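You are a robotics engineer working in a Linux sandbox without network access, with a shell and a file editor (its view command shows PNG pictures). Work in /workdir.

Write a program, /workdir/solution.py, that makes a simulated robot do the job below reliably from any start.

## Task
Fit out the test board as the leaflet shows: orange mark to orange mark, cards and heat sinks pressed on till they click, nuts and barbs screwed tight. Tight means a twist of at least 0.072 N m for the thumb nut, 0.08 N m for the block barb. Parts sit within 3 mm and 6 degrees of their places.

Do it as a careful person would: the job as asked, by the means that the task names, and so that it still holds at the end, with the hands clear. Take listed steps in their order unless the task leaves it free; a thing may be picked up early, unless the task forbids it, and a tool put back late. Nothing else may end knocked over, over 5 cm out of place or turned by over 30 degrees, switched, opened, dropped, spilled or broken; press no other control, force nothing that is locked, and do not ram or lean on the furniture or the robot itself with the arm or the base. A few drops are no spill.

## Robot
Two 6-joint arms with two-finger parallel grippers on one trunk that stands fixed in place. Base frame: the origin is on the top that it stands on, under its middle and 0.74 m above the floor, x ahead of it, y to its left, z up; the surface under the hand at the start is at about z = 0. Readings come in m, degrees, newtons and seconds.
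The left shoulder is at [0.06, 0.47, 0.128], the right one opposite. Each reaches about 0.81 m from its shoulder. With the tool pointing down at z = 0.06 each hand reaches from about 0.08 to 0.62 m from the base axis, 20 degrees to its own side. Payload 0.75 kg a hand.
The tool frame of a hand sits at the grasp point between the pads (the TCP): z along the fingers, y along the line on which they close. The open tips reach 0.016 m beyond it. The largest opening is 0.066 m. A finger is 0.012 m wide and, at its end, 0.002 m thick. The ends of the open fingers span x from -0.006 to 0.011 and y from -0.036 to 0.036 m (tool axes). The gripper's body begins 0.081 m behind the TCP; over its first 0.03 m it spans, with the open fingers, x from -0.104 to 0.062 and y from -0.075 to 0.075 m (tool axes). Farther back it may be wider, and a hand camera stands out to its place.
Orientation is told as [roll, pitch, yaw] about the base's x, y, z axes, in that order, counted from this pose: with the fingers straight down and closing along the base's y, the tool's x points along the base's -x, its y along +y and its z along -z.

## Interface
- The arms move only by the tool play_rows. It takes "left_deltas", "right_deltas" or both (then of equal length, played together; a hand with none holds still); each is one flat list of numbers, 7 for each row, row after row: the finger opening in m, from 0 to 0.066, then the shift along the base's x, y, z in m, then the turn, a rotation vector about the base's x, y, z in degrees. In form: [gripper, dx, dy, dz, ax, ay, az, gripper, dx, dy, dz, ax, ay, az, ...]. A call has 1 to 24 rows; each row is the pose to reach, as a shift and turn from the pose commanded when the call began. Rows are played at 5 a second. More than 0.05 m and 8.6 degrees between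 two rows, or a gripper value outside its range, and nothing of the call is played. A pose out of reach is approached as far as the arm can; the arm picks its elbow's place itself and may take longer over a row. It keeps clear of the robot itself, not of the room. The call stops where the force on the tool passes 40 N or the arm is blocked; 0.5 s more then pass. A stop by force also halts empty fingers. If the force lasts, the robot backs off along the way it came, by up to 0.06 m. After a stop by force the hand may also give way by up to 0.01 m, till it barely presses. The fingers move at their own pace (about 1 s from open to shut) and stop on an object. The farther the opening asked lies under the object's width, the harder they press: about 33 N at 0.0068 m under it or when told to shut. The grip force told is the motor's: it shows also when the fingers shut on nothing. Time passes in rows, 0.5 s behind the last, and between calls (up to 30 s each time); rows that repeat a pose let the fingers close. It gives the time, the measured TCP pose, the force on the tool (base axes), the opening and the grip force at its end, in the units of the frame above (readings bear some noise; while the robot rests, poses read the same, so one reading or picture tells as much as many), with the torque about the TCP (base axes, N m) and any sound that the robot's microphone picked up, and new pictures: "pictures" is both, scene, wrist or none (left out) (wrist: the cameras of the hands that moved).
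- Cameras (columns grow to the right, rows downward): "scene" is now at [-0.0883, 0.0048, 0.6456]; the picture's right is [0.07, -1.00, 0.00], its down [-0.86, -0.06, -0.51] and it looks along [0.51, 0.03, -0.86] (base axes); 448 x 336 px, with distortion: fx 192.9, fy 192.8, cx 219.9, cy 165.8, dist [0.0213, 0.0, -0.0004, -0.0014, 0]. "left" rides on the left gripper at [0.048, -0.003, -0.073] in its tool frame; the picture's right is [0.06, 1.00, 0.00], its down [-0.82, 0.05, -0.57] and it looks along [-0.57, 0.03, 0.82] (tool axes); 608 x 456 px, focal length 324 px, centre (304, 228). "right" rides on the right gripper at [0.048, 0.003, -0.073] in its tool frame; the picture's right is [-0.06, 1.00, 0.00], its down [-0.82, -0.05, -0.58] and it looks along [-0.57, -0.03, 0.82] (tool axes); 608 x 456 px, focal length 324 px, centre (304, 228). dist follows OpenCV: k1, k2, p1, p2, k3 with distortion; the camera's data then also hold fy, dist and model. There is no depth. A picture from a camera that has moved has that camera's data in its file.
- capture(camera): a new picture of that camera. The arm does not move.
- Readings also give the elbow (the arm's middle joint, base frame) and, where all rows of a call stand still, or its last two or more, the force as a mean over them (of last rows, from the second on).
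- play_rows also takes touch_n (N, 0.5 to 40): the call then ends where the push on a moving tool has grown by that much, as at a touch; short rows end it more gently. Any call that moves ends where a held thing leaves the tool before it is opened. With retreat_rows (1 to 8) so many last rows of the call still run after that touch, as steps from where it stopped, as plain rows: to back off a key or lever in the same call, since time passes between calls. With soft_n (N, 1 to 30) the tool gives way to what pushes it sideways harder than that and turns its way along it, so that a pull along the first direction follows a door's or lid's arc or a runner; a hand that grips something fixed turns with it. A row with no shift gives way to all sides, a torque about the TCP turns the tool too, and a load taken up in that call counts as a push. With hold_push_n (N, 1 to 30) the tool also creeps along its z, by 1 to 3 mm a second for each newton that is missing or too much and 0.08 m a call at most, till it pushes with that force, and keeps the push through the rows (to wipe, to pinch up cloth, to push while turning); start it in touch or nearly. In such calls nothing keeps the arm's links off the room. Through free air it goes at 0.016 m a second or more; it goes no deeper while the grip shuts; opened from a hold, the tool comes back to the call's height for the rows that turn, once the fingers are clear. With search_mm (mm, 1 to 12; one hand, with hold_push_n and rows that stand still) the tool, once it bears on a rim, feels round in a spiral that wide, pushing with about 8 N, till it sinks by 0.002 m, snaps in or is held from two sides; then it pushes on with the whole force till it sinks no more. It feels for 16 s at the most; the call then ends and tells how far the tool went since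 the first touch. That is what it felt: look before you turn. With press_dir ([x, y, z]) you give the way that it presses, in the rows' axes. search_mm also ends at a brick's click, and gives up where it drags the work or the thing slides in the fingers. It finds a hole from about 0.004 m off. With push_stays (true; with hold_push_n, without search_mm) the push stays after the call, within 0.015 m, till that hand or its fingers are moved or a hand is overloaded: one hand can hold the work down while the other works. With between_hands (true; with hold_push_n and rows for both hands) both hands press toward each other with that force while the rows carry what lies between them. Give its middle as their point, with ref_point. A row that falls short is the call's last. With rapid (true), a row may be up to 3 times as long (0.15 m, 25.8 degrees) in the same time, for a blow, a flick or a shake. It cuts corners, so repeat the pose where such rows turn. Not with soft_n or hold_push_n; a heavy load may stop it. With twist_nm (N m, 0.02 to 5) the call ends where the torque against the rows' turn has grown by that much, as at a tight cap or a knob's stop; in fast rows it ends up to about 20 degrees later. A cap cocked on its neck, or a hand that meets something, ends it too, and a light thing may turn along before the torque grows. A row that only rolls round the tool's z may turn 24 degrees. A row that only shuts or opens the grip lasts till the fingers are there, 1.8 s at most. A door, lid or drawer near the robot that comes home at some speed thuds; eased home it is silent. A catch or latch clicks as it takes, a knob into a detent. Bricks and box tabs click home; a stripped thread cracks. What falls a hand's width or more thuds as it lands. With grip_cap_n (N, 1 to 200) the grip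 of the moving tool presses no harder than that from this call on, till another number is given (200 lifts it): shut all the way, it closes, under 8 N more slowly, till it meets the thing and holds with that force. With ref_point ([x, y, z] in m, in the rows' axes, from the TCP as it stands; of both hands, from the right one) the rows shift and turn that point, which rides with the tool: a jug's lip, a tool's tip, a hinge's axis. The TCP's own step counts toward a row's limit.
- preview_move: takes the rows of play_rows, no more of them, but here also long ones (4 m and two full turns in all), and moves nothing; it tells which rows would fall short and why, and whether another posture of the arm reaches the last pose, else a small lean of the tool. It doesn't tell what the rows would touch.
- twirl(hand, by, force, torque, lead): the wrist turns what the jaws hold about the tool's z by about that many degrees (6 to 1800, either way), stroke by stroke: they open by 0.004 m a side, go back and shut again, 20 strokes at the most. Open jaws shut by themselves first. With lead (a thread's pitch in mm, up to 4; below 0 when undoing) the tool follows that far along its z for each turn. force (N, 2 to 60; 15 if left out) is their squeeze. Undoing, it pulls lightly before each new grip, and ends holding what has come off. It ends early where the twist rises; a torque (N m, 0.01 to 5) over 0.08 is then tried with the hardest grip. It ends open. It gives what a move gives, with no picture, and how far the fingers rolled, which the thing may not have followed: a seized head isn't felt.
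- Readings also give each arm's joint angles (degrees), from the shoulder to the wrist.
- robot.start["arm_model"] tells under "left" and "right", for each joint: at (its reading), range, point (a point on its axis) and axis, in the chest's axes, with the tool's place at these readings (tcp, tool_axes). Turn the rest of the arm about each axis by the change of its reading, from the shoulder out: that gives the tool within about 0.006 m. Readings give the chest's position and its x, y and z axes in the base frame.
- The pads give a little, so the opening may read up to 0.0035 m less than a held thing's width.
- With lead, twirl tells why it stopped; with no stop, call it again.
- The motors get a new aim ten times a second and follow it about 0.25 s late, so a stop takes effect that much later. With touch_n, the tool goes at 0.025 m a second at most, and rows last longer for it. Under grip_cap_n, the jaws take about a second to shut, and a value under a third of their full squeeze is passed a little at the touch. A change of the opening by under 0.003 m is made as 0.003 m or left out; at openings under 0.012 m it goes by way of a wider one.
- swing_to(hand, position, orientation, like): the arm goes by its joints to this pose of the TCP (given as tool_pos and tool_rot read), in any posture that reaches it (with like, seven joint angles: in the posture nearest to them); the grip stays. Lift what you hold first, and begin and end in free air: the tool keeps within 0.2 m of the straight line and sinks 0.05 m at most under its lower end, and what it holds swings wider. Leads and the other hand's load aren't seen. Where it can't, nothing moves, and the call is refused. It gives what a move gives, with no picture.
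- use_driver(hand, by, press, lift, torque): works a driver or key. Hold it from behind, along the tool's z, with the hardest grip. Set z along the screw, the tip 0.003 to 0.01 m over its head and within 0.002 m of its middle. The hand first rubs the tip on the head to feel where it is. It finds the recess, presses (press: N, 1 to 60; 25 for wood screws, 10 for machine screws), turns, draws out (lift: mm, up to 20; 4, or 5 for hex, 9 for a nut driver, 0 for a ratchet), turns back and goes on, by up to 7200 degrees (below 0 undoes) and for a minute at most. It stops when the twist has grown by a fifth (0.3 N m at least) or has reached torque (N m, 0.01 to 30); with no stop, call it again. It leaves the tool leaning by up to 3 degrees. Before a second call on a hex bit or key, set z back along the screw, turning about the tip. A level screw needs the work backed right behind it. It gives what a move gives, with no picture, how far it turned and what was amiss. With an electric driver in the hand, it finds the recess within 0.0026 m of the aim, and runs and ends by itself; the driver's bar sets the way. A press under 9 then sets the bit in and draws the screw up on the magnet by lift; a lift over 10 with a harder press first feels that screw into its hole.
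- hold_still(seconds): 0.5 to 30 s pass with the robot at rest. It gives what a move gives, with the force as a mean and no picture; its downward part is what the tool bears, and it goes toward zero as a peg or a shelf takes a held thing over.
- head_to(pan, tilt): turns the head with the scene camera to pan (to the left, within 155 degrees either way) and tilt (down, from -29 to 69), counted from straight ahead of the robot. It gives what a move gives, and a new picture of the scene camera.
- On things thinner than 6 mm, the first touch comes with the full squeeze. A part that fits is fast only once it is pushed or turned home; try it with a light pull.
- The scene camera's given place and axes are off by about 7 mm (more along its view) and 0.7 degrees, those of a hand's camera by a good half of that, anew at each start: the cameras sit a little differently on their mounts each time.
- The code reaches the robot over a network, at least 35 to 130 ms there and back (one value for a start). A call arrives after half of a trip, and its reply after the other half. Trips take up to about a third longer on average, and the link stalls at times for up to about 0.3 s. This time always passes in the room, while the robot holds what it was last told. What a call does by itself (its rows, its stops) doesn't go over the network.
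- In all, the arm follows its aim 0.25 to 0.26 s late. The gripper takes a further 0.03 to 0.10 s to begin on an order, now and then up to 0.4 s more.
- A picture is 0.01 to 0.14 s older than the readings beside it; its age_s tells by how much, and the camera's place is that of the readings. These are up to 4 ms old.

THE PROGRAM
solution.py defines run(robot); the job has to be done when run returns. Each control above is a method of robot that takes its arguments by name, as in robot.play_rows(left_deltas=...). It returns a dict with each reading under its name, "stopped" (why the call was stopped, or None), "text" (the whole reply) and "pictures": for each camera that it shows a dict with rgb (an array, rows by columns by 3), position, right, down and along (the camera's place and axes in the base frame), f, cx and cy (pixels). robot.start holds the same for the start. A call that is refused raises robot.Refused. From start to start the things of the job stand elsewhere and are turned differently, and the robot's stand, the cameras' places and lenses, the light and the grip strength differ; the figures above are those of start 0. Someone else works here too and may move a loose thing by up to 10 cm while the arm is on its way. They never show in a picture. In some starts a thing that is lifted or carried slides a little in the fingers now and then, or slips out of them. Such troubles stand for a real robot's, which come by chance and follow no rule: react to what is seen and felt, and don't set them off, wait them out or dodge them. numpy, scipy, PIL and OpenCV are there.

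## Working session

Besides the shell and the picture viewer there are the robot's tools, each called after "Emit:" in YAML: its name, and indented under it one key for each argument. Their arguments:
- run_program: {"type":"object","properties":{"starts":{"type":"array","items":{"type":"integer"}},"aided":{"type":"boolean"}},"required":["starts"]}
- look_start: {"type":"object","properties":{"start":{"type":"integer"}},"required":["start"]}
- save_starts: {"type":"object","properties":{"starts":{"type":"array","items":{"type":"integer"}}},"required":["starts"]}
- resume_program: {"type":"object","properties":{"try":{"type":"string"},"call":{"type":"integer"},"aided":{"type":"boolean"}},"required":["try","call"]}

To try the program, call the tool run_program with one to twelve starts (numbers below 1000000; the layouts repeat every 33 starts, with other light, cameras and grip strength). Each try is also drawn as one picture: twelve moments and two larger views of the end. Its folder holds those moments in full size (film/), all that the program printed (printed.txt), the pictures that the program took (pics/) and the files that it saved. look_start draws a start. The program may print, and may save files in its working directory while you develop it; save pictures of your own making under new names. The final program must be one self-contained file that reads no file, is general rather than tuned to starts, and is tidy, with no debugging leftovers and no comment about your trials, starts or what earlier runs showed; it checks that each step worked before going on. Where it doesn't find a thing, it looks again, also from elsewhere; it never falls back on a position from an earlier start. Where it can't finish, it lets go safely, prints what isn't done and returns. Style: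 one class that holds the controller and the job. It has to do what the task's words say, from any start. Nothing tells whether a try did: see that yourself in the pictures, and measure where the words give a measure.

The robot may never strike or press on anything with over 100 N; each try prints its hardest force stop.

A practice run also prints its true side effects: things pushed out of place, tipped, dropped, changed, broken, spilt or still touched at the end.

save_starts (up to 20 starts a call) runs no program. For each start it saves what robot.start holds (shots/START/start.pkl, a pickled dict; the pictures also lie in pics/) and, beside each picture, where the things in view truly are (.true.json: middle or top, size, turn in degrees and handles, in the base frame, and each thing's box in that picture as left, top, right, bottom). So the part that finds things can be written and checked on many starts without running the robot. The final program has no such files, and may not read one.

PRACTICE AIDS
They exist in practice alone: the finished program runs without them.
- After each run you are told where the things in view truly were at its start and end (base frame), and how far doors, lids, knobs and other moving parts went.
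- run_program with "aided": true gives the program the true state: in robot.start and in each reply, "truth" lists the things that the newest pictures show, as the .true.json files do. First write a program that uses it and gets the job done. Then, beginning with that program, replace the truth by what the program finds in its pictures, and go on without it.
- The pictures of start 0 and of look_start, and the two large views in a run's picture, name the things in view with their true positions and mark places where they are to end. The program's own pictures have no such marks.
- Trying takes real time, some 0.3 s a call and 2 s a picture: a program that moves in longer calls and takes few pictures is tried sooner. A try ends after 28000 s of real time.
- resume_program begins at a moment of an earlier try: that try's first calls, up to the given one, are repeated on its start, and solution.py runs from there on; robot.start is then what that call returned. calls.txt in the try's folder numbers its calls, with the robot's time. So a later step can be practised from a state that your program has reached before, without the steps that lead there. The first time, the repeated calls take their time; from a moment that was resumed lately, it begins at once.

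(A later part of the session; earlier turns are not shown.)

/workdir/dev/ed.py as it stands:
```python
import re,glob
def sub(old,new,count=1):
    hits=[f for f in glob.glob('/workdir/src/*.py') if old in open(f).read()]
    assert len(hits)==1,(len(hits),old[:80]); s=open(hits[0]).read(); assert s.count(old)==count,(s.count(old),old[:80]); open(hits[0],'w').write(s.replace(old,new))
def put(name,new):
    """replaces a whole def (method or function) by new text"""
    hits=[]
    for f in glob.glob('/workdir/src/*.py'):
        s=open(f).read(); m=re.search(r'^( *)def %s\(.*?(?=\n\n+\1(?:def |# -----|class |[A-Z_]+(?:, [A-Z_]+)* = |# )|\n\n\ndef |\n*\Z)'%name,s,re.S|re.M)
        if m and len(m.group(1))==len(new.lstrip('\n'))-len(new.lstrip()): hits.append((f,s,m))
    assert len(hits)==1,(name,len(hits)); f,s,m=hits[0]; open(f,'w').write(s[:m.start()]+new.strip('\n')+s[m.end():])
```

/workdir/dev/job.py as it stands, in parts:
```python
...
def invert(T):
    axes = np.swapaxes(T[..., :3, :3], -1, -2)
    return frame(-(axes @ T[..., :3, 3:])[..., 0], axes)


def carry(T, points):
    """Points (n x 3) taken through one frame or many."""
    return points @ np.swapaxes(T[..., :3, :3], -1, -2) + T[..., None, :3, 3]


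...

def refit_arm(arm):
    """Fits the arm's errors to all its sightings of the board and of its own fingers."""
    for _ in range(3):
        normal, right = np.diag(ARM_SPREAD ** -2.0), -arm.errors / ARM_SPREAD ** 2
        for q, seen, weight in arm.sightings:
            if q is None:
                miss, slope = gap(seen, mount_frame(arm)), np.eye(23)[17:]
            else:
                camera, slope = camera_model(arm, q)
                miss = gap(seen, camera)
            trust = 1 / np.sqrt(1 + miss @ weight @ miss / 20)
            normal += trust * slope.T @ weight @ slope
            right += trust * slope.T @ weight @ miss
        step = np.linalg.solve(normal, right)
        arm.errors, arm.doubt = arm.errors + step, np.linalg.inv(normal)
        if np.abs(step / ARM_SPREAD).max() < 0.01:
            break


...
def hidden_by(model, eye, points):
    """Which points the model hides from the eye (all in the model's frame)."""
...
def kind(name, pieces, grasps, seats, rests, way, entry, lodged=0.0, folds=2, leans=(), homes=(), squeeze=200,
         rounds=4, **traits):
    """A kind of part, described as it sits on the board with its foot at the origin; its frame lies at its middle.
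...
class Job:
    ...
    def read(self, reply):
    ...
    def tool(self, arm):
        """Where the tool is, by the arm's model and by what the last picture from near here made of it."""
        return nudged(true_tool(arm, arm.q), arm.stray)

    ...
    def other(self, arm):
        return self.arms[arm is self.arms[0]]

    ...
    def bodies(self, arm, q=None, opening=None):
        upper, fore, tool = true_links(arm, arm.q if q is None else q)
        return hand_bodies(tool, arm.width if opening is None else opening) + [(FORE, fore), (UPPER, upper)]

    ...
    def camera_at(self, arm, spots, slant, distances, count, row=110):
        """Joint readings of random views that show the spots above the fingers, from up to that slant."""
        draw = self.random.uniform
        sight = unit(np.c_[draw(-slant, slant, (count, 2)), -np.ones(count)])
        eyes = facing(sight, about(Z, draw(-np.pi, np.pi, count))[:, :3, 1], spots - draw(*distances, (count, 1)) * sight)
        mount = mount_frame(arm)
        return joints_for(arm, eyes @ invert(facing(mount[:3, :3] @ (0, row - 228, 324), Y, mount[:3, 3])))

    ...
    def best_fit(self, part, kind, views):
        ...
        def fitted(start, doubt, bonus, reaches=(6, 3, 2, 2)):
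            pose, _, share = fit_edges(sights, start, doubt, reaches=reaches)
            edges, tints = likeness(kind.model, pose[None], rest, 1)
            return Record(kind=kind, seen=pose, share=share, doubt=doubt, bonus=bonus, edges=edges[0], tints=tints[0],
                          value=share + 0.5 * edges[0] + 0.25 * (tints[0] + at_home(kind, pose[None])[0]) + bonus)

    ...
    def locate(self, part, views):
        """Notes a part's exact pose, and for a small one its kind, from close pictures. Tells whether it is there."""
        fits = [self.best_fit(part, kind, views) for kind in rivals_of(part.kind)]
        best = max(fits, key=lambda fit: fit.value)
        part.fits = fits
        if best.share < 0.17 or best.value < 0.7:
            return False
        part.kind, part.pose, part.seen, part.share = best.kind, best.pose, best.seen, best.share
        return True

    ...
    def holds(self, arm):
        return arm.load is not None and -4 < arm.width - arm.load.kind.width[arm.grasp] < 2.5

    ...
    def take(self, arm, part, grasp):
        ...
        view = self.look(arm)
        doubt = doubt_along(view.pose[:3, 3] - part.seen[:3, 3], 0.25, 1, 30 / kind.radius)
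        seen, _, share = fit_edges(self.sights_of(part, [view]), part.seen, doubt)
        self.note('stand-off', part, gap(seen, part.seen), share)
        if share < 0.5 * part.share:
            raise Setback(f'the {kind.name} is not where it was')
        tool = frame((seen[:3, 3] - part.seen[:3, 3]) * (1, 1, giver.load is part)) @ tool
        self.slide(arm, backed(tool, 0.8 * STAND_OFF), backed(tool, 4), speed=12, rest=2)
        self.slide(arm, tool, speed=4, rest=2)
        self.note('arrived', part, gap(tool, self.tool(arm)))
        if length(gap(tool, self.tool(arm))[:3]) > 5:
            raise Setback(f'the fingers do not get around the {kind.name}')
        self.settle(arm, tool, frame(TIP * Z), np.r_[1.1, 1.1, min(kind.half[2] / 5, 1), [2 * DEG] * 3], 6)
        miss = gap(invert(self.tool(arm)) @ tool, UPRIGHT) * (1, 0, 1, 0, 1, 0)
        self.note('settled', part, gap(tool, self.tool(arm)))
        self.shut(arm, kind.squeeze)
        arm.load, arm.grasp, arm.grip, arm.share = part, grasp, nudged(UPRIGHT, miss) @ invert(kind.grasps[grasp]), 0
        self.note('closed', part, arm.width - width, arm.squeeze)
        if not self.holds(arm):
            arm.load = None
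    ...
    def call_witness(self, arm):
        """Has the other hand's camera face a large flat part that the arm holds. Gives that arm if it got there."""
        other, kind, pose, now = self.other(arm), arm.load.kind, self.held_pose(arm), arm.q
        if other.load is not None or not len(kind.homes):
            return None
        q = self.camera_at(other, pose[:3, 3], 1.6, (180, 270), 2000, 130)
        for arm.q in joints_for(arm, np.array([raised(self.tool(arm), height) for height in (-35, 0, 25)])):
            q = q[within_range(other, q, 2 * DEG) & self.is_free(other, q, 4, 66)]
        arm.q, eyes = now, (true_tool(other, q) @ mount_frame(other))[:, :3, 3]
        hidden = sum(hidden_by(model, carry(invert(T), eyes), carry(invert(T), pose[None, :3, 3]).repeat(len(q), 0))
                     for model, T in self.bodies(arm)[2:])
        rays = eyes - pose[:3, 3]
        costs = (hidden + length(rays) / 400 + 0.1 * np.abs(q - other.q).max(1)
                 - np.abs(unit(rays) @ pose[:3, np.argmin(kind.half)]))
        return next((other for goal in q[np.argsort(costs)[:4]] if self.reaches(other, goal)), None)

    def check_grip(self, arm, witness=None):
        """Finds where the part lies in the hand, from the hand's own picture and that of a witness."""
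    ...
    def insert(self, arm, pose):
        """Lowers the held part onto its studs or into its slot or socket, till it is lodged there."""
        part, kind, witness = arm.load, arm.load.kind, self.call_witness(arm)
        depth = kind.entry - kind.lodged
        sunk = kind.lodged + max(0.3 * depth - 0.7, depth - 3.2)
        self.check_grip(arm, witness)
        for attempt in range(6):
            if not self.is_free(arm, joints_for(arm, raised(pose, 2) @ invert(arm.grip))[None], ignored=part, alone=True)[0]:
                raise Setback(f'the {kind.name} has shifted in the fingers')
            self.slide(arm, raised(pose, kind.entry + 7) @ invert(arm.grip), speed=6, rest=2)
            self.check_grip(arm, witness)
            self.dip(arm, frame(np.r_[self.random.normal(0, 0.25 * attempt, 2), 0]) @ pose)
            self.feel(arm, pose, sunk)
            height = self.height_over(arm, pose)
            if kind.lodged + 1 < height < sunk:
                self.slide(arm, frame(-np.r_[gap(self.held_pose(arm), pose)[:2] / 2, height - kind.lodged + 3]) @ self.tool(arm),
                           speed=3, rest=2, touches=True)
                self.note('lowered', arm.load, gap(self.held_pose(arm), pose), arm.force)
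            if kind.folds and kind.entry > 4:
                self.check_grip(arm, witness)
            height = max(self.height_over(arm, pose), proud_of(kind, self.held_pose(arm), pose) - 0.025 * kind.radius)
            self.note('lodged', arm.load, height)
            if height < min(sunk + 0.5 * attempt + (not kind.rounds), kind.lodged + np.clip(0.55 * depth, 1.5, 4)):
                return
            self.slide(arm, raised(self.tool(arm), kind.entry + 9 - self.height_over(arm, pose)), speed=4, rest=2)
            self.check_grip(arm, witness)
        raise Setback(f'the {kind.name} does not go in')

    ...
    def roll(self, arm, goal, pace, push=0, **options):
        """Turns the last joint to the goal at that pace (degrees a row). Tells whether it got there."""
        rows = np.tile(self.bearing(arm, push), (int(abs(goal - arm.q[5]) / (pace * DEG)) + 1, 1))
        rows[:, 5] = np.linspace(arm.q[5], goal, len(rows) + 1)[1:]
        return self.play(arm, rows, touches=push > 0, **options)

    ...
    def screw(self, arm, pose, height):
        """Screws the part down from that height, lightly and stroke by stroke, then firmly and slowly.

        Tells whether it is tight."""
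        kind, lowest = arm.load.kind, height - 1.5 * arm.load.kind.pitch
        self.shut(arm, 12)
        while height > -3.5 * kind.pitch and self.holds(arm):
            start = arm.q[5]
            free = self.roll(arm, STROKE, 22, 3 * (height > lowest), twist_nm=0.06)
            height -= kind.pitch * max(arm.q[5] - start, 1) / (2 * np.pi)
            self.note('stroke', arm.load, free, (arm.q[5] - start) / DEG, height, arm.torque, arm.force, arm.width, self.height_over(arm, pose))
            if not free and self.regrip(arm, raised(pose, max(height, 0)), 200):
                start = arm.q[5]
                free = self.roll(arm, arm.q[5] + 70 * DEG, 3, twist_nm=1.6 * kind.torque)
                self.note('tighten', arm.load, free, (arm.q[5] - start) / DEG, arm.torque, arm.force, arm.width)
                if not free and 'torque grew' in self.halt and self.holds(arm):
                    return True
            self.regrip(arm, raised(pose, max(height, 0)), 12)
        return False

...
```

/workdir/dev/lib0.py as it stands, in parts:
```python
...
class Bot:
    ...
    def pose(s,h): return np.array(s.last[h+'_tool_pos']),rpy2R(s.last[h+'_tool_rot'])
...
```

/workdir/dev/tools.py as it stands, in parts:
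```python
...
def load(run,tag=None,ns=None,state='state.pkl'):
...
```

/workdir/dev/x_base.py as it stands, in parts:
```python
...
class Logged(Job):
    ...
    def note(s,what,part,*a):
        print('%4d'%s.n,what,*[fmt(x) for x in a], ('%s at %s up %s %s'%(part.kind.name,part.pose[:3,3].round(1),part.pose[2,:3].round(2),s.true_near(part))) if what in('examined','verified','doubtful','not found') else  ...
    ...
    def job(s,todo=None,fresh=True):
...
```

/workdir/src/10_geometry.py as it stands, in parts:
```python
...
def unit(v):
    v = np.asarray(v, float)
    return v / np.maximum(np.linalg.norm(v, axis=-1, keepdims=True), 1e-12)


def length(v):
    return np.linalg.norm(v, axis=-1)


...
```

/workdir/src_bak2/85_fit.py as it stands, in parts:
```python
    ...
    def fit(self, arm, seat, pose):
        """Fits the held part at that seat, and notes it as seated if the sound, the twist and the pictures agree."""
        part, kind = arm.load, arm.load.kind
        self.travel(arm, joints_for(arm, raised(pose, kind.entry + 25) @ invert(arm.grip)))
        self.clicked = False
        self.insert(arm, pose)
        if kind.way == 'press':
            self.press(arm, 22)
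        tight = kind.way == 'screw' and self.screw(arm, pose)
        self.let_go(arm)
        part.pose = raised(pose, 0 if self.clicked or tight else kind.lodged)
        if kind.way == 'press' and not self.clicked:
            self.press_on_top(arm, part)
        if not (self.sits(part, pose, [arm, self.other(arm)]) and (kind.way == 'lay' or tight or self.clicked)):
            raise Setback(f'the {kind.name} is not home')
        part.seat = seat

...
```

```bash
cd /workdir/dev && cat > /tmp/p2.py <<'EOF'
from ed import *
sub("""        hidden = sum(hidden_by(model, carry(invert(T), eyes), carry(invert(T), pose[None, :3, 3]).repeat(len(q), 0))
                     for model, T in self.bodies(arm)[2:])
""","""        hidden = sum(hidden_by(model, (invert(T) @ pose)[:3, 3], carry(invert(T), eyes)) for model, T in self.bodies(arm)[2:])
""")
sub("""                start = arm.q[5]
                free = self.roll(arm, arm.q[5] + 70""","""                start = arm.q[5]  # dev
                free = self.roll(arm, arm.q[5] + 70""")
sub("        part.fits = fits\n","        part.fits = fits  # dev\n")
sub("doubt=doubt, bonus=bonus, edges=edges[0], tints=tints[0],","doubt=doubt, bonus=bonus,")
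sub("            refit_arm(arm)\n        return tool, share\n","            refit_arm(arm)\n")
EOF
PYTHONPATH=. python3 /tmp/p2.py; cat > build.py <<'EOF'
import glob,sys,re
src=''.join(open(f).read() for f in sorted(glob.glob('/workdir/src/[0-9]*.py')))
open('/workdir/dev/job.py','w').write(src)
final='\n'.join(l for l in src.split('\n') if not l.strip().startswith('self.note(') and not l.endswith('# dev'))
compile(final,'final','exec'); open('/workdir/dev/final.py','w').write(final)
print(len(src.split('\n')),'lines; final',len(final.split('\n')))
EOF
python3 build.py; python3 -m pyflakes final.py 2>&1 | head; cat p1.py; python3 e11.py 2>&1 | cut -c1-150 | tail -60
```

```text
2348 lines; final 2326
python3.13: No module named pyflakes
import sys; sys.path.insert(0,'/workdir/dev')
t0=__import__('time').process_time()
from tools import *
print('import',time.process_time()-t0,[(k.name[:6],len(k.grasps),k.fits.sum()) for k in KINDS]) if len(sys.argv)>2 else 0
for r in sys.argv[1:]:
    V,st=load(r); j=dummy(st); j.blanks=[]; j.find_leaflet(V); j.furnish(); D=j.identify(V,TABLE)
    for p in D:
        if p.kind.radius>50 or 1: j.admit(p,V,True)
    j.identify(V,TABLE)
    print(r,st.shift,len(j.parts),'doubtful',len(D))
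    for k in KINDS:
        for p in [p for p in j.parts if p.kind is k]:
            a,b=levelled(k,p.pose); p.pose=a if b is None else dropped(k,b[None],dummy(st).ground())[0] if k.name!='memory stick' else b; p.failures=0
            t=time.process_time(); pl=j.plan(p,False); c,arm,g=j.choose_grasp(p,pl); th=c>STOP_COST
            if th: pl=j.plan(p,True); c,arm,g=j.choose_grasp(p,pl)
            if c>1.2: print('  %-16s %s %.1f %s lean %.0f w %.0f %s %.1fs'%(k.name,p.pose[:3,3].round(),c,arm.name,np.degrees(np.arccos(-(p.pose@k.grasps[g])[2,2])),k.width[g],'thorough' if th else '',time.process_time()-t), 'final',pl.final.min(1))
            p.seat=j.free_seats(k)[0]; p.pose=k.seats[p.seat]
022_start4 301 narrow heat  share 0.61 moved [-0.7 -0.   0.1] [-0.  0.  0.] 0.1/0 0.0/0 0.1/0 0.2/1 0.16s
022_start4 304 narrow heat  share 0.45 moved [ 0.2  0.  -0.4] [-1. -0.  0.] 0.1/0 1.0/1 0.1/0 2.7/9 0.16s
022_start4 311 narrow heat  share 0.46 moved [ 0.  -0.  -0.1] [ 0. -0. -0.] 0.1/0 0.5/0 0.5/3 3.6/11 0.16s
022_start4 439 graphics car share 0.66 moved [ 0.4 -0.3  0.5] [ 0. -0.  0.] 1.7/2 1.7/2 2.1/1 16.0/18 0.06s
022_start4 442 graphics car share 0.71 moved [-0.4 -0.2 -0.5] [ 0.  1. -0.] 0.4/0 6.1/0 6.5/6 14.7/16 0.06s
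022_start7 113 processor share 0.67 moved [0.3 0.1 0.1] [-1. -0.  0.] 0.1/0 0.1/0 0.1/0 0.7/3 0.13s
022_start7 116 processor share 0.51 moved [ 0.3 -0.2 -0.5] [-2.  2. -0.] 0.2/1 1.3/5 0.2/1 1.2/6 0.13s
022_start7 145 water block share 0.43 moved [ 0.   0.1 -0.8] [ 0. -0.  0.] 0.0/0 0.0/0 0.0/0 0.0/0 0.17s
022_start7 148 water block share 0.44 moved [ 0.1 -0.  -0.1] [-0. -0.  0.] 0.0/0 5.1/1 1.8/8 4.5/20 0.17s
022_start7 189 block barb share 0.53 moved [-0.   0.   0.2] [ 0. -0.  0.] 0.1/0 0.5/0 0.5/3 0.0/0 0.14s
022_start7 191 block barb share 0.53 moved [0.  0.  0.5] [0. 0. 0.] 0.1/0 0.5/0 0.1/0 0.3/0 0.14s
022_start7 212 block barb share 0.43 moved [ 0.6 -0.   0.5] [0. 1. 0.] 1.3/5 1.2/1 3.1/12 0.7/0 0.14s
022_start7 214 block barb share 0.53 moved [ 1.1  0.  -0.1] [0. 1. 0.] 0.4/0 0.9/1 2.5/5 1.6/2 0.14s
022_start7 234 block barb share 0.52 moved [0.5 0.1 0. ] [-1. -0. -0.] 0.5/0 0.7/1 0.9/2 7.6/20 0.14s
022_start7 237 block barb share 0.41 moved [ 0.8 -0.  -0.5] [-0. -1.  0.] 1.1/0 3.7/2 1.6/4 3.1/17 0.14s
022_start7 244 block barb share 0.46 moved [0.1 0.  1. ] [ 1. -0.  0.] 0.2/0 1.9/3 0.3/0 3.6/7 0.14s
024_start0 17 long heat si share 0.42 moved [ 1.3 -0.1  0.1] [-1. -1. -0.] 0.5/2 0.5/1 0.8/1 2.3/18 0.17s
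024_start0 20 long heat si share 0.48 moved [ 0.1 -0.1 -0.4] [0. 0. 0.] 0.0/0 0.8/1 0.8/1 2.5/6 0.18s
024_start0 25 long heat si share 0.49 moved [ 0. -0. -0.] [0. 0. 0.] 0.0/0 0.0/0 0.4/1 3.1/8 0.17s
024_start1 20 water block share 0.39 moved [-0.5  0.1 -0.8] [ 0. -0. -0.] 0.1/0 0.3/1 0.1/0 0.3/1 0.16s
024_start1 23 water block share 0.47 moved [-0.   0.  -0.1] [-0. -0.  0.] 0.0/0 4.5/4 2.0/7 4.0/19 0.18s
024_start1 30 water block share 0.47 moved [-0.  0. -0.] [-0. -0.  0.] 0.0/0 4.1/4 2.0/7 3.9/19 0.17s
024_start1 112 mounting spr share 0.44 moved [-0.2 -0.1  0. ] [1. 0. 0.] 0.1/0 0.9/1 0.5/1 3.9/16 0.12s
024_start1 115 mounting spr share 0.48 moved [-0.6 -0.   0.9] [-0. -1.  0.] 0.3/0 0.8/0 0.6/1 3.9/15 0.11s
024_start1 122 mounting spr share 0.48 moved [-0.4 -0.1  1. ] [-0.  0.  0.] 0.1/0 0.4/1 0.8/3 4.6/18 0.11s
024_start1 217 thumb nut share 0.52 moved [ 0.4 -0.1  0.3] [ 0.  2. -0.] 0.1/0 1.4/1 0.3/1 3.3/18 0.11s
024_start1 220 thumb nut share 0.54 moved [-0.3 -0.  -0. ] [-2. -1.  0.] 0.2/1 1.7/1 0.2/1 3.0/16 0.10s
024_start1 229 thumb nut share 0.52 moved [-0.1  0.   0. ] [-0.  1.  0.] 0.2/0 0.4/0 0.2/1 0.8/5 0.10s
024_start12 33 memory stick share 0.44 moved [-0.1  0.2 -0.4] [ 0. -0.  0.] 1.1/0 4.9/1 4.6/9 7.9/18 0.06s
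024_start12 36 memory stick share 0.41 moved [ 0.9 -0.2 -1.4] [-0.  1. -0.] 2.2/1 4.9/1 3.0/7 9.4/20 0.06s
024_start12 43 memory stick share 0.42 moved [ 0.3 -0.  -0.7] [-0.  1.  0.] 2.4/1 4.6/2 3.3/7 6.6/17 0.06s
024_start12 396 memory stick share 0.45 moved [-0.1 -0.1 -0.4] [-0.  0. -0.] 0.7/1 5.7/0 4.3/9 9.2/20 0.06s
024_start12 399 memory stick share 0.43 moved [ 0.5  0.1 -0.9] [0. 1. 0.] 2.4/1 4.8/2 3.3/7 7.1/16 0.06s
024_start12 406 memory stick share 0.43 moved [ 0.2 -0.  -0.4] [-0.  1. -0.] 2.0/1 4.5/2 3.2/7 7.8/17 0.06s
024_start12 507 square heat  share 0.51 moved [-0.1 -0.   0.9] [0. 0. 0.] 0.1/0 0.1/0 0.1/0 0.2/0 0.19s
024_start12 510 square heat  share 0.57 moved [-0.2  0.  -0. ] [ 2. -1.  1.] 0.0/0 0.2/0 0.0/0 0.1/0 0.19s
024_start12 516 square heat  share 0.54 moved [-0. -0.  0.] [-0.  0.  0.] 0.2/0 0.1/0 0.0/0 0.1/1 0.19s
024_start4 17 narrow heat  share 0.47 moved [ 0.  -0.1  0.5] [ 0. -1. -0.] 0.1/0 0.0/0 1.8/8 2.7/8 0.13s
024_start4 19 narrow heat  share 0.44 moved [ 0.1  0.  -0.1] [ 0. -0.  0.] 1.3/7 1.2/7 0.7/2 1.3/7 0.13s
024_start4 189 graphics car share 0.61 moved [-2.3  0.4 -1.6] [-1. -3. -0.] 0.0/0 0.3/0 2.2/0 15.3/18 0.06s
024_start4 191 graphics car share 0.72 moved [-0.2  0.1  0.8] [ 0. -1.  0.] 0.2/0 0.3/0 2.4/0 14.5/17 0.06s
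024_start4 203 graphics car share 0.38 moved [-1.  -0.1  0.3] [ 0. -1. -1.] 0.0/0 3.6/0 7.8/8 19.0/19 0.06s
024_start4 206 graphics car share 0.36 moved [-0.  -0.   0.1] [-1.  0. -0.] 0.1/0 0.8/1 7.5/8 17.7/17 0.07s
024_start4 218 graphics car share 0.61 moved [-0.8  0.6 -1. ] [-1.  2. -0.] 0.2/0 0.7/1 1.7/1 14.5/17 0.06s
024_start4 222 graphics car share 0.45 moved [-0.   0.1 -2. ] [0. 2. 0.] 0.6/0 5.5/1 5.9/7 12.7/15 0.06s
024_start4 230 graphics car share 0.65 moved [-0.1 -0.  -0.2] [-0.  4.  0.] 0.1/0 6.4/3 7.9/9 17.1/19 0.06s
024_start4 423 graphics car share 0.44 moved [ 0.6  0.5 -0.4] [ 1. -0. -0.] 0.2/1 3.5/2 8.5/7 17.8/16 0.06s
024_start4 425 graphics car share 0.50 moved [0.1 0.1 0.2] [ 0. -0. -0.] 1.7/0 2.1/0 7.3/6 14.5/13 0.06s
024_start4 439 graphics car share 0.63 moved [-1.5  1.4  0.8] [-2.  1. -1.] 0.4/0 0.4/0 2.8/0 14.4/13 0.06s
024_start4 443 graphics car share 0.69 moved [-0.1  0.  -0.4] [ 0.  1. -0.] 0.1/0 0.3/0 2.9/0 12.1/10 0.06s
024_start4 450 graphics car share 0.67 moved [-0.2  0.   0.3] [-0. -0. -0.] 0.1/0 4.2/4 2.9/0 13.3/12 0.06s
024_start7 19 water block share 0.44 moved [ 0.2 -0.  -0.4] [ 0. -0. -0.] 0.0/0 0.0/0 0.0/0 0.0/0 0.18s
024_start7 22 water block share 0.44 moved [ 0.1 -0.  -0.2] [-0. -0. -0.] 0.0/0 4.6/1 1.5/6 4.3/20 0.16s
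024_start7 27 water block share 0.44 moved [-0.   0.   0.1] [-0.  0. -0.] 0.0/0 4.7/1 1.8/8 4.0/18 0.16s
024_start7 130 mounting spr share 0.42 moved [ 0.1 -0.1  0.3] [ 0. -1. -0.] 0.2/0 0.3/6 0.5/2 3.8/16 0.10s
024_start7 133 mounting spr share 0.37 moved [0.2 0.3 0.2] [0. 1. 0.] 0.7/0 5.2/2 0.6/2 2.8/17 0.11s
024_start7 141 mounting spr share 0.37 moved [ 0.   0.  -0.4] [ 0. -1.  0.] 0.7/2 1.2/2 0.7/2 2.7/3 0.11s
024_start7 219 thumb nut share 0.51 moved [ 0.1  0.1 -0. ] [-0.  1.  0.] 0.6/0 1.0/0 0.3/1 0.4/1 0.11s
024_start7 222 thumb nut share 0.54 moved [-0.4 -0.1  0.5] [-1.  0.  0.] 0.2/1 5.2/2 0.2/1 1.1/7 0.11s
024_start7 231 thumb nut share 0.50 moved [-0.4 -0.  -0. ] [-1.  2.  0.] 0.1/0 3.3/7 0.4/1 2.2/15 0.11s
```

```bash
cd /workdir/dev && cat > /tmp/p3.py <<'EOF'
from ed import *
sub('''        """Has the other hand's camera face a large flat part that the arm holds. Gives that arm if it got there."""''','''        """Has the other hand's camera look at the part that the arm holds from the side. Gives that arm if it got there."""''')
sub("        if other.load is not None or not len(kind.homes):\n","        if other.load is not None:\n")
sub("""        rays = eyes - pose[:3, 3]
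        costs = (hidden + length(rays) / 400 + 0.1 * np.abs(q - other.q).max(1)
                 - np.abs(unit(rays) @ pose[:3, np.argmin(kind.half)]))
""","""        rays, side = eyes - pose[:3, 3], pose[:3, np.argmin(kind.half)] if len(kind.homes) else self.tool(arm)[:3, 1]
        costs = hidden + length(rays) / 400 + 0.1 * np.abs(q - other.q).max(1) - np.abs(unit(rays) @ side)
""")
sub("q = self.camera_at(other, pose[:3, 3], 1.6, (180, 270), 2000, 130)","q = self.camera_at(other, pose[:3, 3], 1.6, np.array([130, 210]) + 0.7 * kind.radius, 2000, 130)")
sub("""        part, kind, witness = arm.load, arm.load.kind, self.call_witness(arm)
""","""        part, kind = arm.load, arm.load.kind
        witness = self.call_witness(arm) if len(kind.homes) or part.failures else None
""")
sub("""speed=4, rest=2)
            self.check_grip(arm, witness)
        raise""","""speed=4, rest=2)
            witness = witness or self.call_witness(arm)
            self.check_grip(arm, witness)
        raise""")
EOF
PYTHONPATH=. python3 /tmp/p3.py; python3 build.py; cat > ../solution.py <<'EOF'
import sys; sys.path.insert(0,'/workdir/dev')
from x_base import *
def run(robot):
    j=Logged(robot); j.job({0:[8,9],1:[4,7],7:[4,7],12:[9,8],4:[0,1,9]}[j.start_no],'quick')
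EOF
```

```text
2349 lines; final 2327
```

Emit:
run_program:
  starts: [0,1,7,12,4]
  aided: true

```text
start 0: the program ran to its end; ended at 190 s after 134 calls; force stops 0; side effects: none; picture: runs/026_start0/film.png
truly, at the start (base frame, m): processor middle [0.243, -0.183, 0.016], turned 0.0 degrees; water block middle [0.416, -0.236, 0.014], turned -174.0 degrees; mounting spring middle [0.43, -0.151, 0.009], turned -143.0 degrees; narrow heat sink middle [0.298, 0.428, 0.007], turned 167.0 degrees; long heat sink middle [0.055, 0.15, 0.007], turned 35.0 degrees; square heat sink middle [0.487, 0.466, 0.008], turned -48.0 degrees; thumb nut middle [0.193, 0.047, 0.008], turned 87.0 degrees; thumb nut middle [0.136, -0.098, 0.008], turned 3.0 degrees; thumb nut middle [0.068, -0.311, 0.008], turned -9.0 degrees; thumb nut middle [0.069, -0.225, 0.008], turned 89.0 degrees; block barb middle [0.317, -0.274, 0.014], turned -47.0 degrees; block barb middle [0.564, -0.176, 0.01], turned 1.0 degrees; memory stick middle [0.295, 0.308, 0.022], turned -90.0 degrees; memory stick middle [0.295, 0.276, 0.022], turned -90.0 degrees; memory stick middle [0.295, 0.244, 0.022], turned 90.0 degrees; memory stick middle [0.295, 0.212, 0.022], turned -90.0 degrees
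truly, at the end (base frame, m): processor middle [0.243, -0.183, 0.016], turned 0.0 degrees; water block middle [0.416, -0.236, 0.014], turned -174.0 degrees; narrow heat sink middle [0.298, 0.428, 0.007], turned 167.0 degrees; long heat sink middle [0.055, 0.15, 0.007], turned 35.0 degrees; square heat sink middle [0.487, 0.466, 0.008], turned -48.0 degrees; thumb nut middle [0.193, 0.047, 0.008], turned 87.0 degrees; thumb nut middle [0.136, -0.098, 0.008], turned 3.0 degrees; thumb nut middle [0.068, -0.311, 0.008], turned -9.0 degrees; thumb nut middle [0.069, -0.225, 0.008], turned 89.0 degrees; block barb middle [0.317, -0.274, 0.014], turned -47.0 degrees; block barb middle [0.564, -0.176, 0.01], turned 1.0 degrees; memory stick middle [0.295, 0.308, 0.022], turned -90.0 degrees; memory stick middle [0.295, 0.276, 0.022], turned -90.0 degrees; memory stick middle [0.295, 0.244, 0.022], turned 90.0 degrees; memory stick middle [0.303, 0.103, 0.035], turned -90.0 degrees; graphics card middle [0.429, 0.035, 0.049], turned -90.0 degrees

start 1: the program ran to its end; ended at 3150 s after 1878 calls; force stops 0; side effects: none; picture: runs/026_start1/film.png
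truly, at the start (base frame, m): processor middle [0.242, -0.209, 0.012], turned 0.0 degrees; water block middle [0.438, -0.254, 0.014], turned 152.0 degrees; mounting spring middle [0.329, -0.236, 0.013], turned -124.0 degrees; mounting spring middle [0.462, -0.139, 0.009], turned 139.0 degrees; narrow heat sink middle [0.12, 0.072, 0.007], turned 43.0 degrees; long heat sink middle [0.176, 0.358, 0.007], turned 162.0 degrees; square heat sink middle [0.498, 0.442, 0.008], turned -74.0 degrees; thumb nut middle [0.481, -0.068, 0.008], turned 85.0 degrees; thumb nut middle [0.17, -0.122, 0.008], turned 155.0 degrees; thumb nut middle [0.212, -0.102, 0.013], turned -111.0 degrees; thumb nut middle [0.036, -0.138, 0.008], turned 23.0 degrees; block barb middle [0.145, -0.054, 0.01], turned -110.0 degrees; block barb middle [0.378, -0.144, 0.01], turned -125.0 degrees; memory stick middle [0.295, 0.308, 0.022], turned -90.0 degrees; memory stick middle [0.295, 0.276, 0.022], turned -90.0 degrees; memory stick middle [0.295, 0.244, 0.022], turned 90.0 degrees
truly, at the end (base frame, m): processor middle [0.27, -0.216, 0.011], turned 3.0 degrees; water block middle [0.303, 0.02, 0.049], turned -90.0 degrees; mounting spring middle [0.329, -0.236, 0.013], turned -124.0 degrees; mounting spring middle [0.462, -0.139, 0.009], turned 139.0 degrees; narrow heat sink middle [0.12, 0.072, 0.007], turned 43.0 degrees; long heat sink middle [0.176, 0.358, 0.007], turned 162.0 degrees; square heat sink middle [0.498, 0.442, 0.008], turned -74.0 degrees; thumb nut middle [0.481, -0.068, 0.008], turned 85.0 degrees; thumb nut middle [0.17, -0.122, 0.008], turned 155.0 degrees; thumb nut middle [0.212, -0.102, 0.013], turned -111.0 degrees; thumb nut middle [0.036, -0.138, 0.008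], turned 23.0 degrees; block barb middle [0.351, 0.035, 0.025], turned 53.0 degrees; block barb middle [0.397, -0.189, 0.014], turned 85.0 degrees; memory stick middle [0.295, 0.308, 0.022], turned -90.0 degrees; memory stick middle [0.295, 0.276, 0.022], turned -90.0 degrees; memory stick middle [0.295, 0.244, 0.022], turned 90.0 degrees

start 7: the program ran to its end; ended at 246 s after 175 calls; force stops 0; side effects: none; picture: runs/026_start7/film.png
truly, at the start (base frame, m): processor middle [0.233, -0.205, 0.011], turned 3.0 degrees; water block middle [0.377, -0.214, 0.014], turned 63.0 degrees; mounting spring middle [0.025, -0.341, 0.009], turned 92.0 degrees; mounting spring middle [0.286, -0.136, 0.009], turned -168.0 degrees; narrow heat sink middle [0.113, 0.265, 0.007], turned -97.0 degrees; long heat sink middle [0.036, 0.261, 0.007], turned -38.0 degrees; square heat sink middle [0.315, 0.372, 0.008], turned 62.0 degrees; thumb nut middle [0.061, -0.047, 0.008], turned -161.0 degrees; thumb nut middle [0.132, -0.263, 0.008], turned -22.0 degrees; thumb nut middle [0.045, -0.193, 0.008], turned -109.0 degrees; thumb nut middle [0.232, -0.109, 0.013], turned -165.0 degrees; block barb middle [0.383, -0.129, 0.01], turned -111.0 degrees; block barb middle [0.094, -0.114, 0.01], turned -59.0 degrees; memory stick middle [0.245, 0.308, 0.022], turned -90.0 degrees; memory stick middle [0.245, 0.276, 0.022], turned -90.0 degrees; memory stick middle [0.245, 0.244, 0.022], turned 90.0 degrees
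truly, at the end (base frame, m): processor middle [0.233, -0.205, 0.011], turned 3.0 degrees; water block middle [0.253, 0.025, 0.036], turned 89.0 degrees; mounting spring middle [0.025, -0.341, 0.009], turned 92.0 degrees; mounting spring middle [0.124, -0.016, 0.009], turned -105.0 degrees; mounting spring middle [0.113, -0.063, 0.009], turned 96.0 degrees; mounting spring middle [0.286, -0.136, 0.009], turned -168.0 degrees; narrow heat sink middle [0.113, 0.265, 0.007], turned -97.0 degrees; long heat sink middle [0.036, 0.261, 0.007], turned -38.0 degrees; square heat sink middle [0.315, 0.372, 0.008], turned 62.0 degrees; thumb nut middle [0.061, -0.047, 0.008], turned -161.0 degrees; thumb nut middle [0.132, -0.263, 0.008], turned -22.0 degrees; thumb nut middle [0.045, -0.193, 0.008], turned -109.0 degrees; thumb nut middle [0.232, -0.109, 0.013], turned -165.0 degrees; block barb middle [0.253, 0.003, 0.06], turned 159.0 degrees; block barb middle [0.094, -0.114, 0.01], turned -59.0 degrees; memory stick middle [0.245, 0.308, 0.022], turned -90.0 degrees

start 12: the program ran to its end; ended at 220 s after 171 calls; force stops 0; side effects: none; picture: runs/026_start12/film.png
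truly, at the start (base frame, m): processor middle [0.243, -0.224, 0.01], turned 13.0 degrees; water block middle [0.446, -0.198, 0.014], turned -73.0 degrees; mounting spring middle [0.376, -0.314, 0.009], turned -144.0 degrees; mounting spring middle [0.071, -0.203, 0.009], turned 88.0 degrees; mounting spring middle [0.152, -0.153, 0.009], turned -159.0 degrees; mounting spring middle [0.457, -0.049, 0.014], turned -33.0 degrees; narrow heat sink middle [0.215, 0.524, 0.007], turned -95.0 degrees; long heat sink middle [0.403, 0.428, 0.007], turned 29.0 degrees; square heat sink middle [0.282, 0.385, 0.008], turned 8.0 degrees; thumb nut middle [0.168, -0.118, 0.008], turned 7.0 degrees; thumb nut middle [0.489, -0.307, 0.008], turned -23.0 degrees; thumb nut middle [0.133, 0.061, 0.008], turned 37.0 degrees; thumb nut middle [0.309, -0.131, 0.008], turned -153.0 degrees; block barb middle [0.161, -0.063, 0.01], turned 64.0 degrees; block barb middle [0.166, -0.311, 0.01], turned -109.0 degrees; memory stick middle [0.295, 0.308, 0.022], turned -90.0 degrees
truly, at the end (base frame, m): processor middle [0.243, -0.224, 0.01], turned 13.0 degrees; water block middle [0.446, -0.198, 0.014], turned -73.0 degrees; mounting spring middle [0.376, -0.314, 0.009], turned -144.0 degrees; mounting spring middle [0.071, -0.203, 0.009], turned 88.0 degrees; mounting spring middle [0.152, -0.153, 0.009], turned -159.0 degrees; narrow heat sink middle [0.215, 0.524, 0.007], turned -95.0 degrees; long heat sink middle [0.403, 0.428, 0.007], turned 29.0 degrees; square heat sink middle [0.282, 0.385, 0.008], turned 8.0 degrees; thumb nut middle [0.168, -0.118, 0.008], turned 7.0 degrees; thumb nut middle [0.489, -0.307, 0.008], turned -23.0 degrees; thumb nut middle [0.133,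 0.061, 0.008], turned 37.0 degrees; thumb nut middle [0.309, -0.131, 0.008], turned -153.0 degrees; block barb middle [0.161, -0.063, 0.01], turned 64.0 degrees; block barb middle [0.166, -0.311, 0.01], turned -109.0 degrees; memory stick middle [0.303, 0.103, 0.035], turned -90.0 degrees; memory stick middle [0.295, 0.276, 0.022], turned -90.0 degrees

start 4: the program ran to its end; ended at 161 s after 118 calls; force stops 0; side effects: none; picture: runs/026_start4/film.png
truly, at the start (base frame, m): processor middle [0.281, -0.18, 0.014], turned -18.0 degrees; water block middle [0.457, -0.202, 0.014], turned 100.0 degrees; narrow heat sink middle [0.245, 0.508, 0.007], turned 52.0 degrees; long heat sink middle [0.348, 0.469, 0.007], turned 133.0 degrees; square heat sink middle [0.105, 0.261, 0.008], turned -66.0 degrees; thumb nut middle [0.163, -0.104, 0.008], turned -95.0 degrees; thumb nut middle [0.144, 0.03, 0.008], turned -61.0 degrees; thumb nut middle [0.485, -0.065, 0.008], turned 0.0 degrees; block barb middle [0.425, -0.132, 0.01], turned -129.0 degrees; block barb middle [0.267, -0.312, 0.014], turned 149.0 degrees; memory stick middle [0.295, 0.308, 0.022], turned -90.0 degrees; memory stick middle [0.295, 0.276, 0.022], turned -90.0 degrees; memory stick middle [0.295, 0.244, 0.022], turned 90.0 degrees; memory stick middle [0.295, 0.212, 0.022], turned -90.0 degrees; graphics card middle [0.427, 0.285, 0.036], turned -90.0 degrees; leaflet middle [0.62, 0.091, 0.133], turned -92.0 degrees
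truly, at the end (base frame, m): processor middle [0.303, 0.025, 0.02], turned -90.0 degrees; water block middle [0.457, -0.202, 0.014], turned 100.0 degrees; mounting spring middle [0.517, -0.302, 0.009], turned -52.0 degrees; narrow heat sink middle [0.245, 0.508, 0.007], turned 52.0 degrees; long heat sink middle [0.395, 0.07, 0.023], turned 90.0 degrees; square heat sink middle [0.105, 0.261, 0.008], turned -66.0 degrees; thumb nut middle [0.163, -0.104, 0.008], turned -95.0 degrees; thumb nut middle [0.144, 0.03, 0.008], turned -61.0 degrees; thumb nut middle [0.485, -0.065, 0.008], turned 0.0 degrees; block barb middle [0.425, -0.132, 0.01], turned -129.0 degrees; block barb middle [0.267, -0.312, 0.014], turned 149.0 degrees; memory stick middle [0.295, 0.308, 0.022], turned -90.0 degrees; memory stick middle [0.295, 0.276, 0.022], turned -90.0 degrees; memory stick middle [0.295, 0.244, 0.022], turned 90.0 degrees; memory stick middle [0.295, 0.212, 0.022], turned -90.0 degrees; graphics card middle [0.429, 0.035, 0.049], turned -90.0 degrees
```

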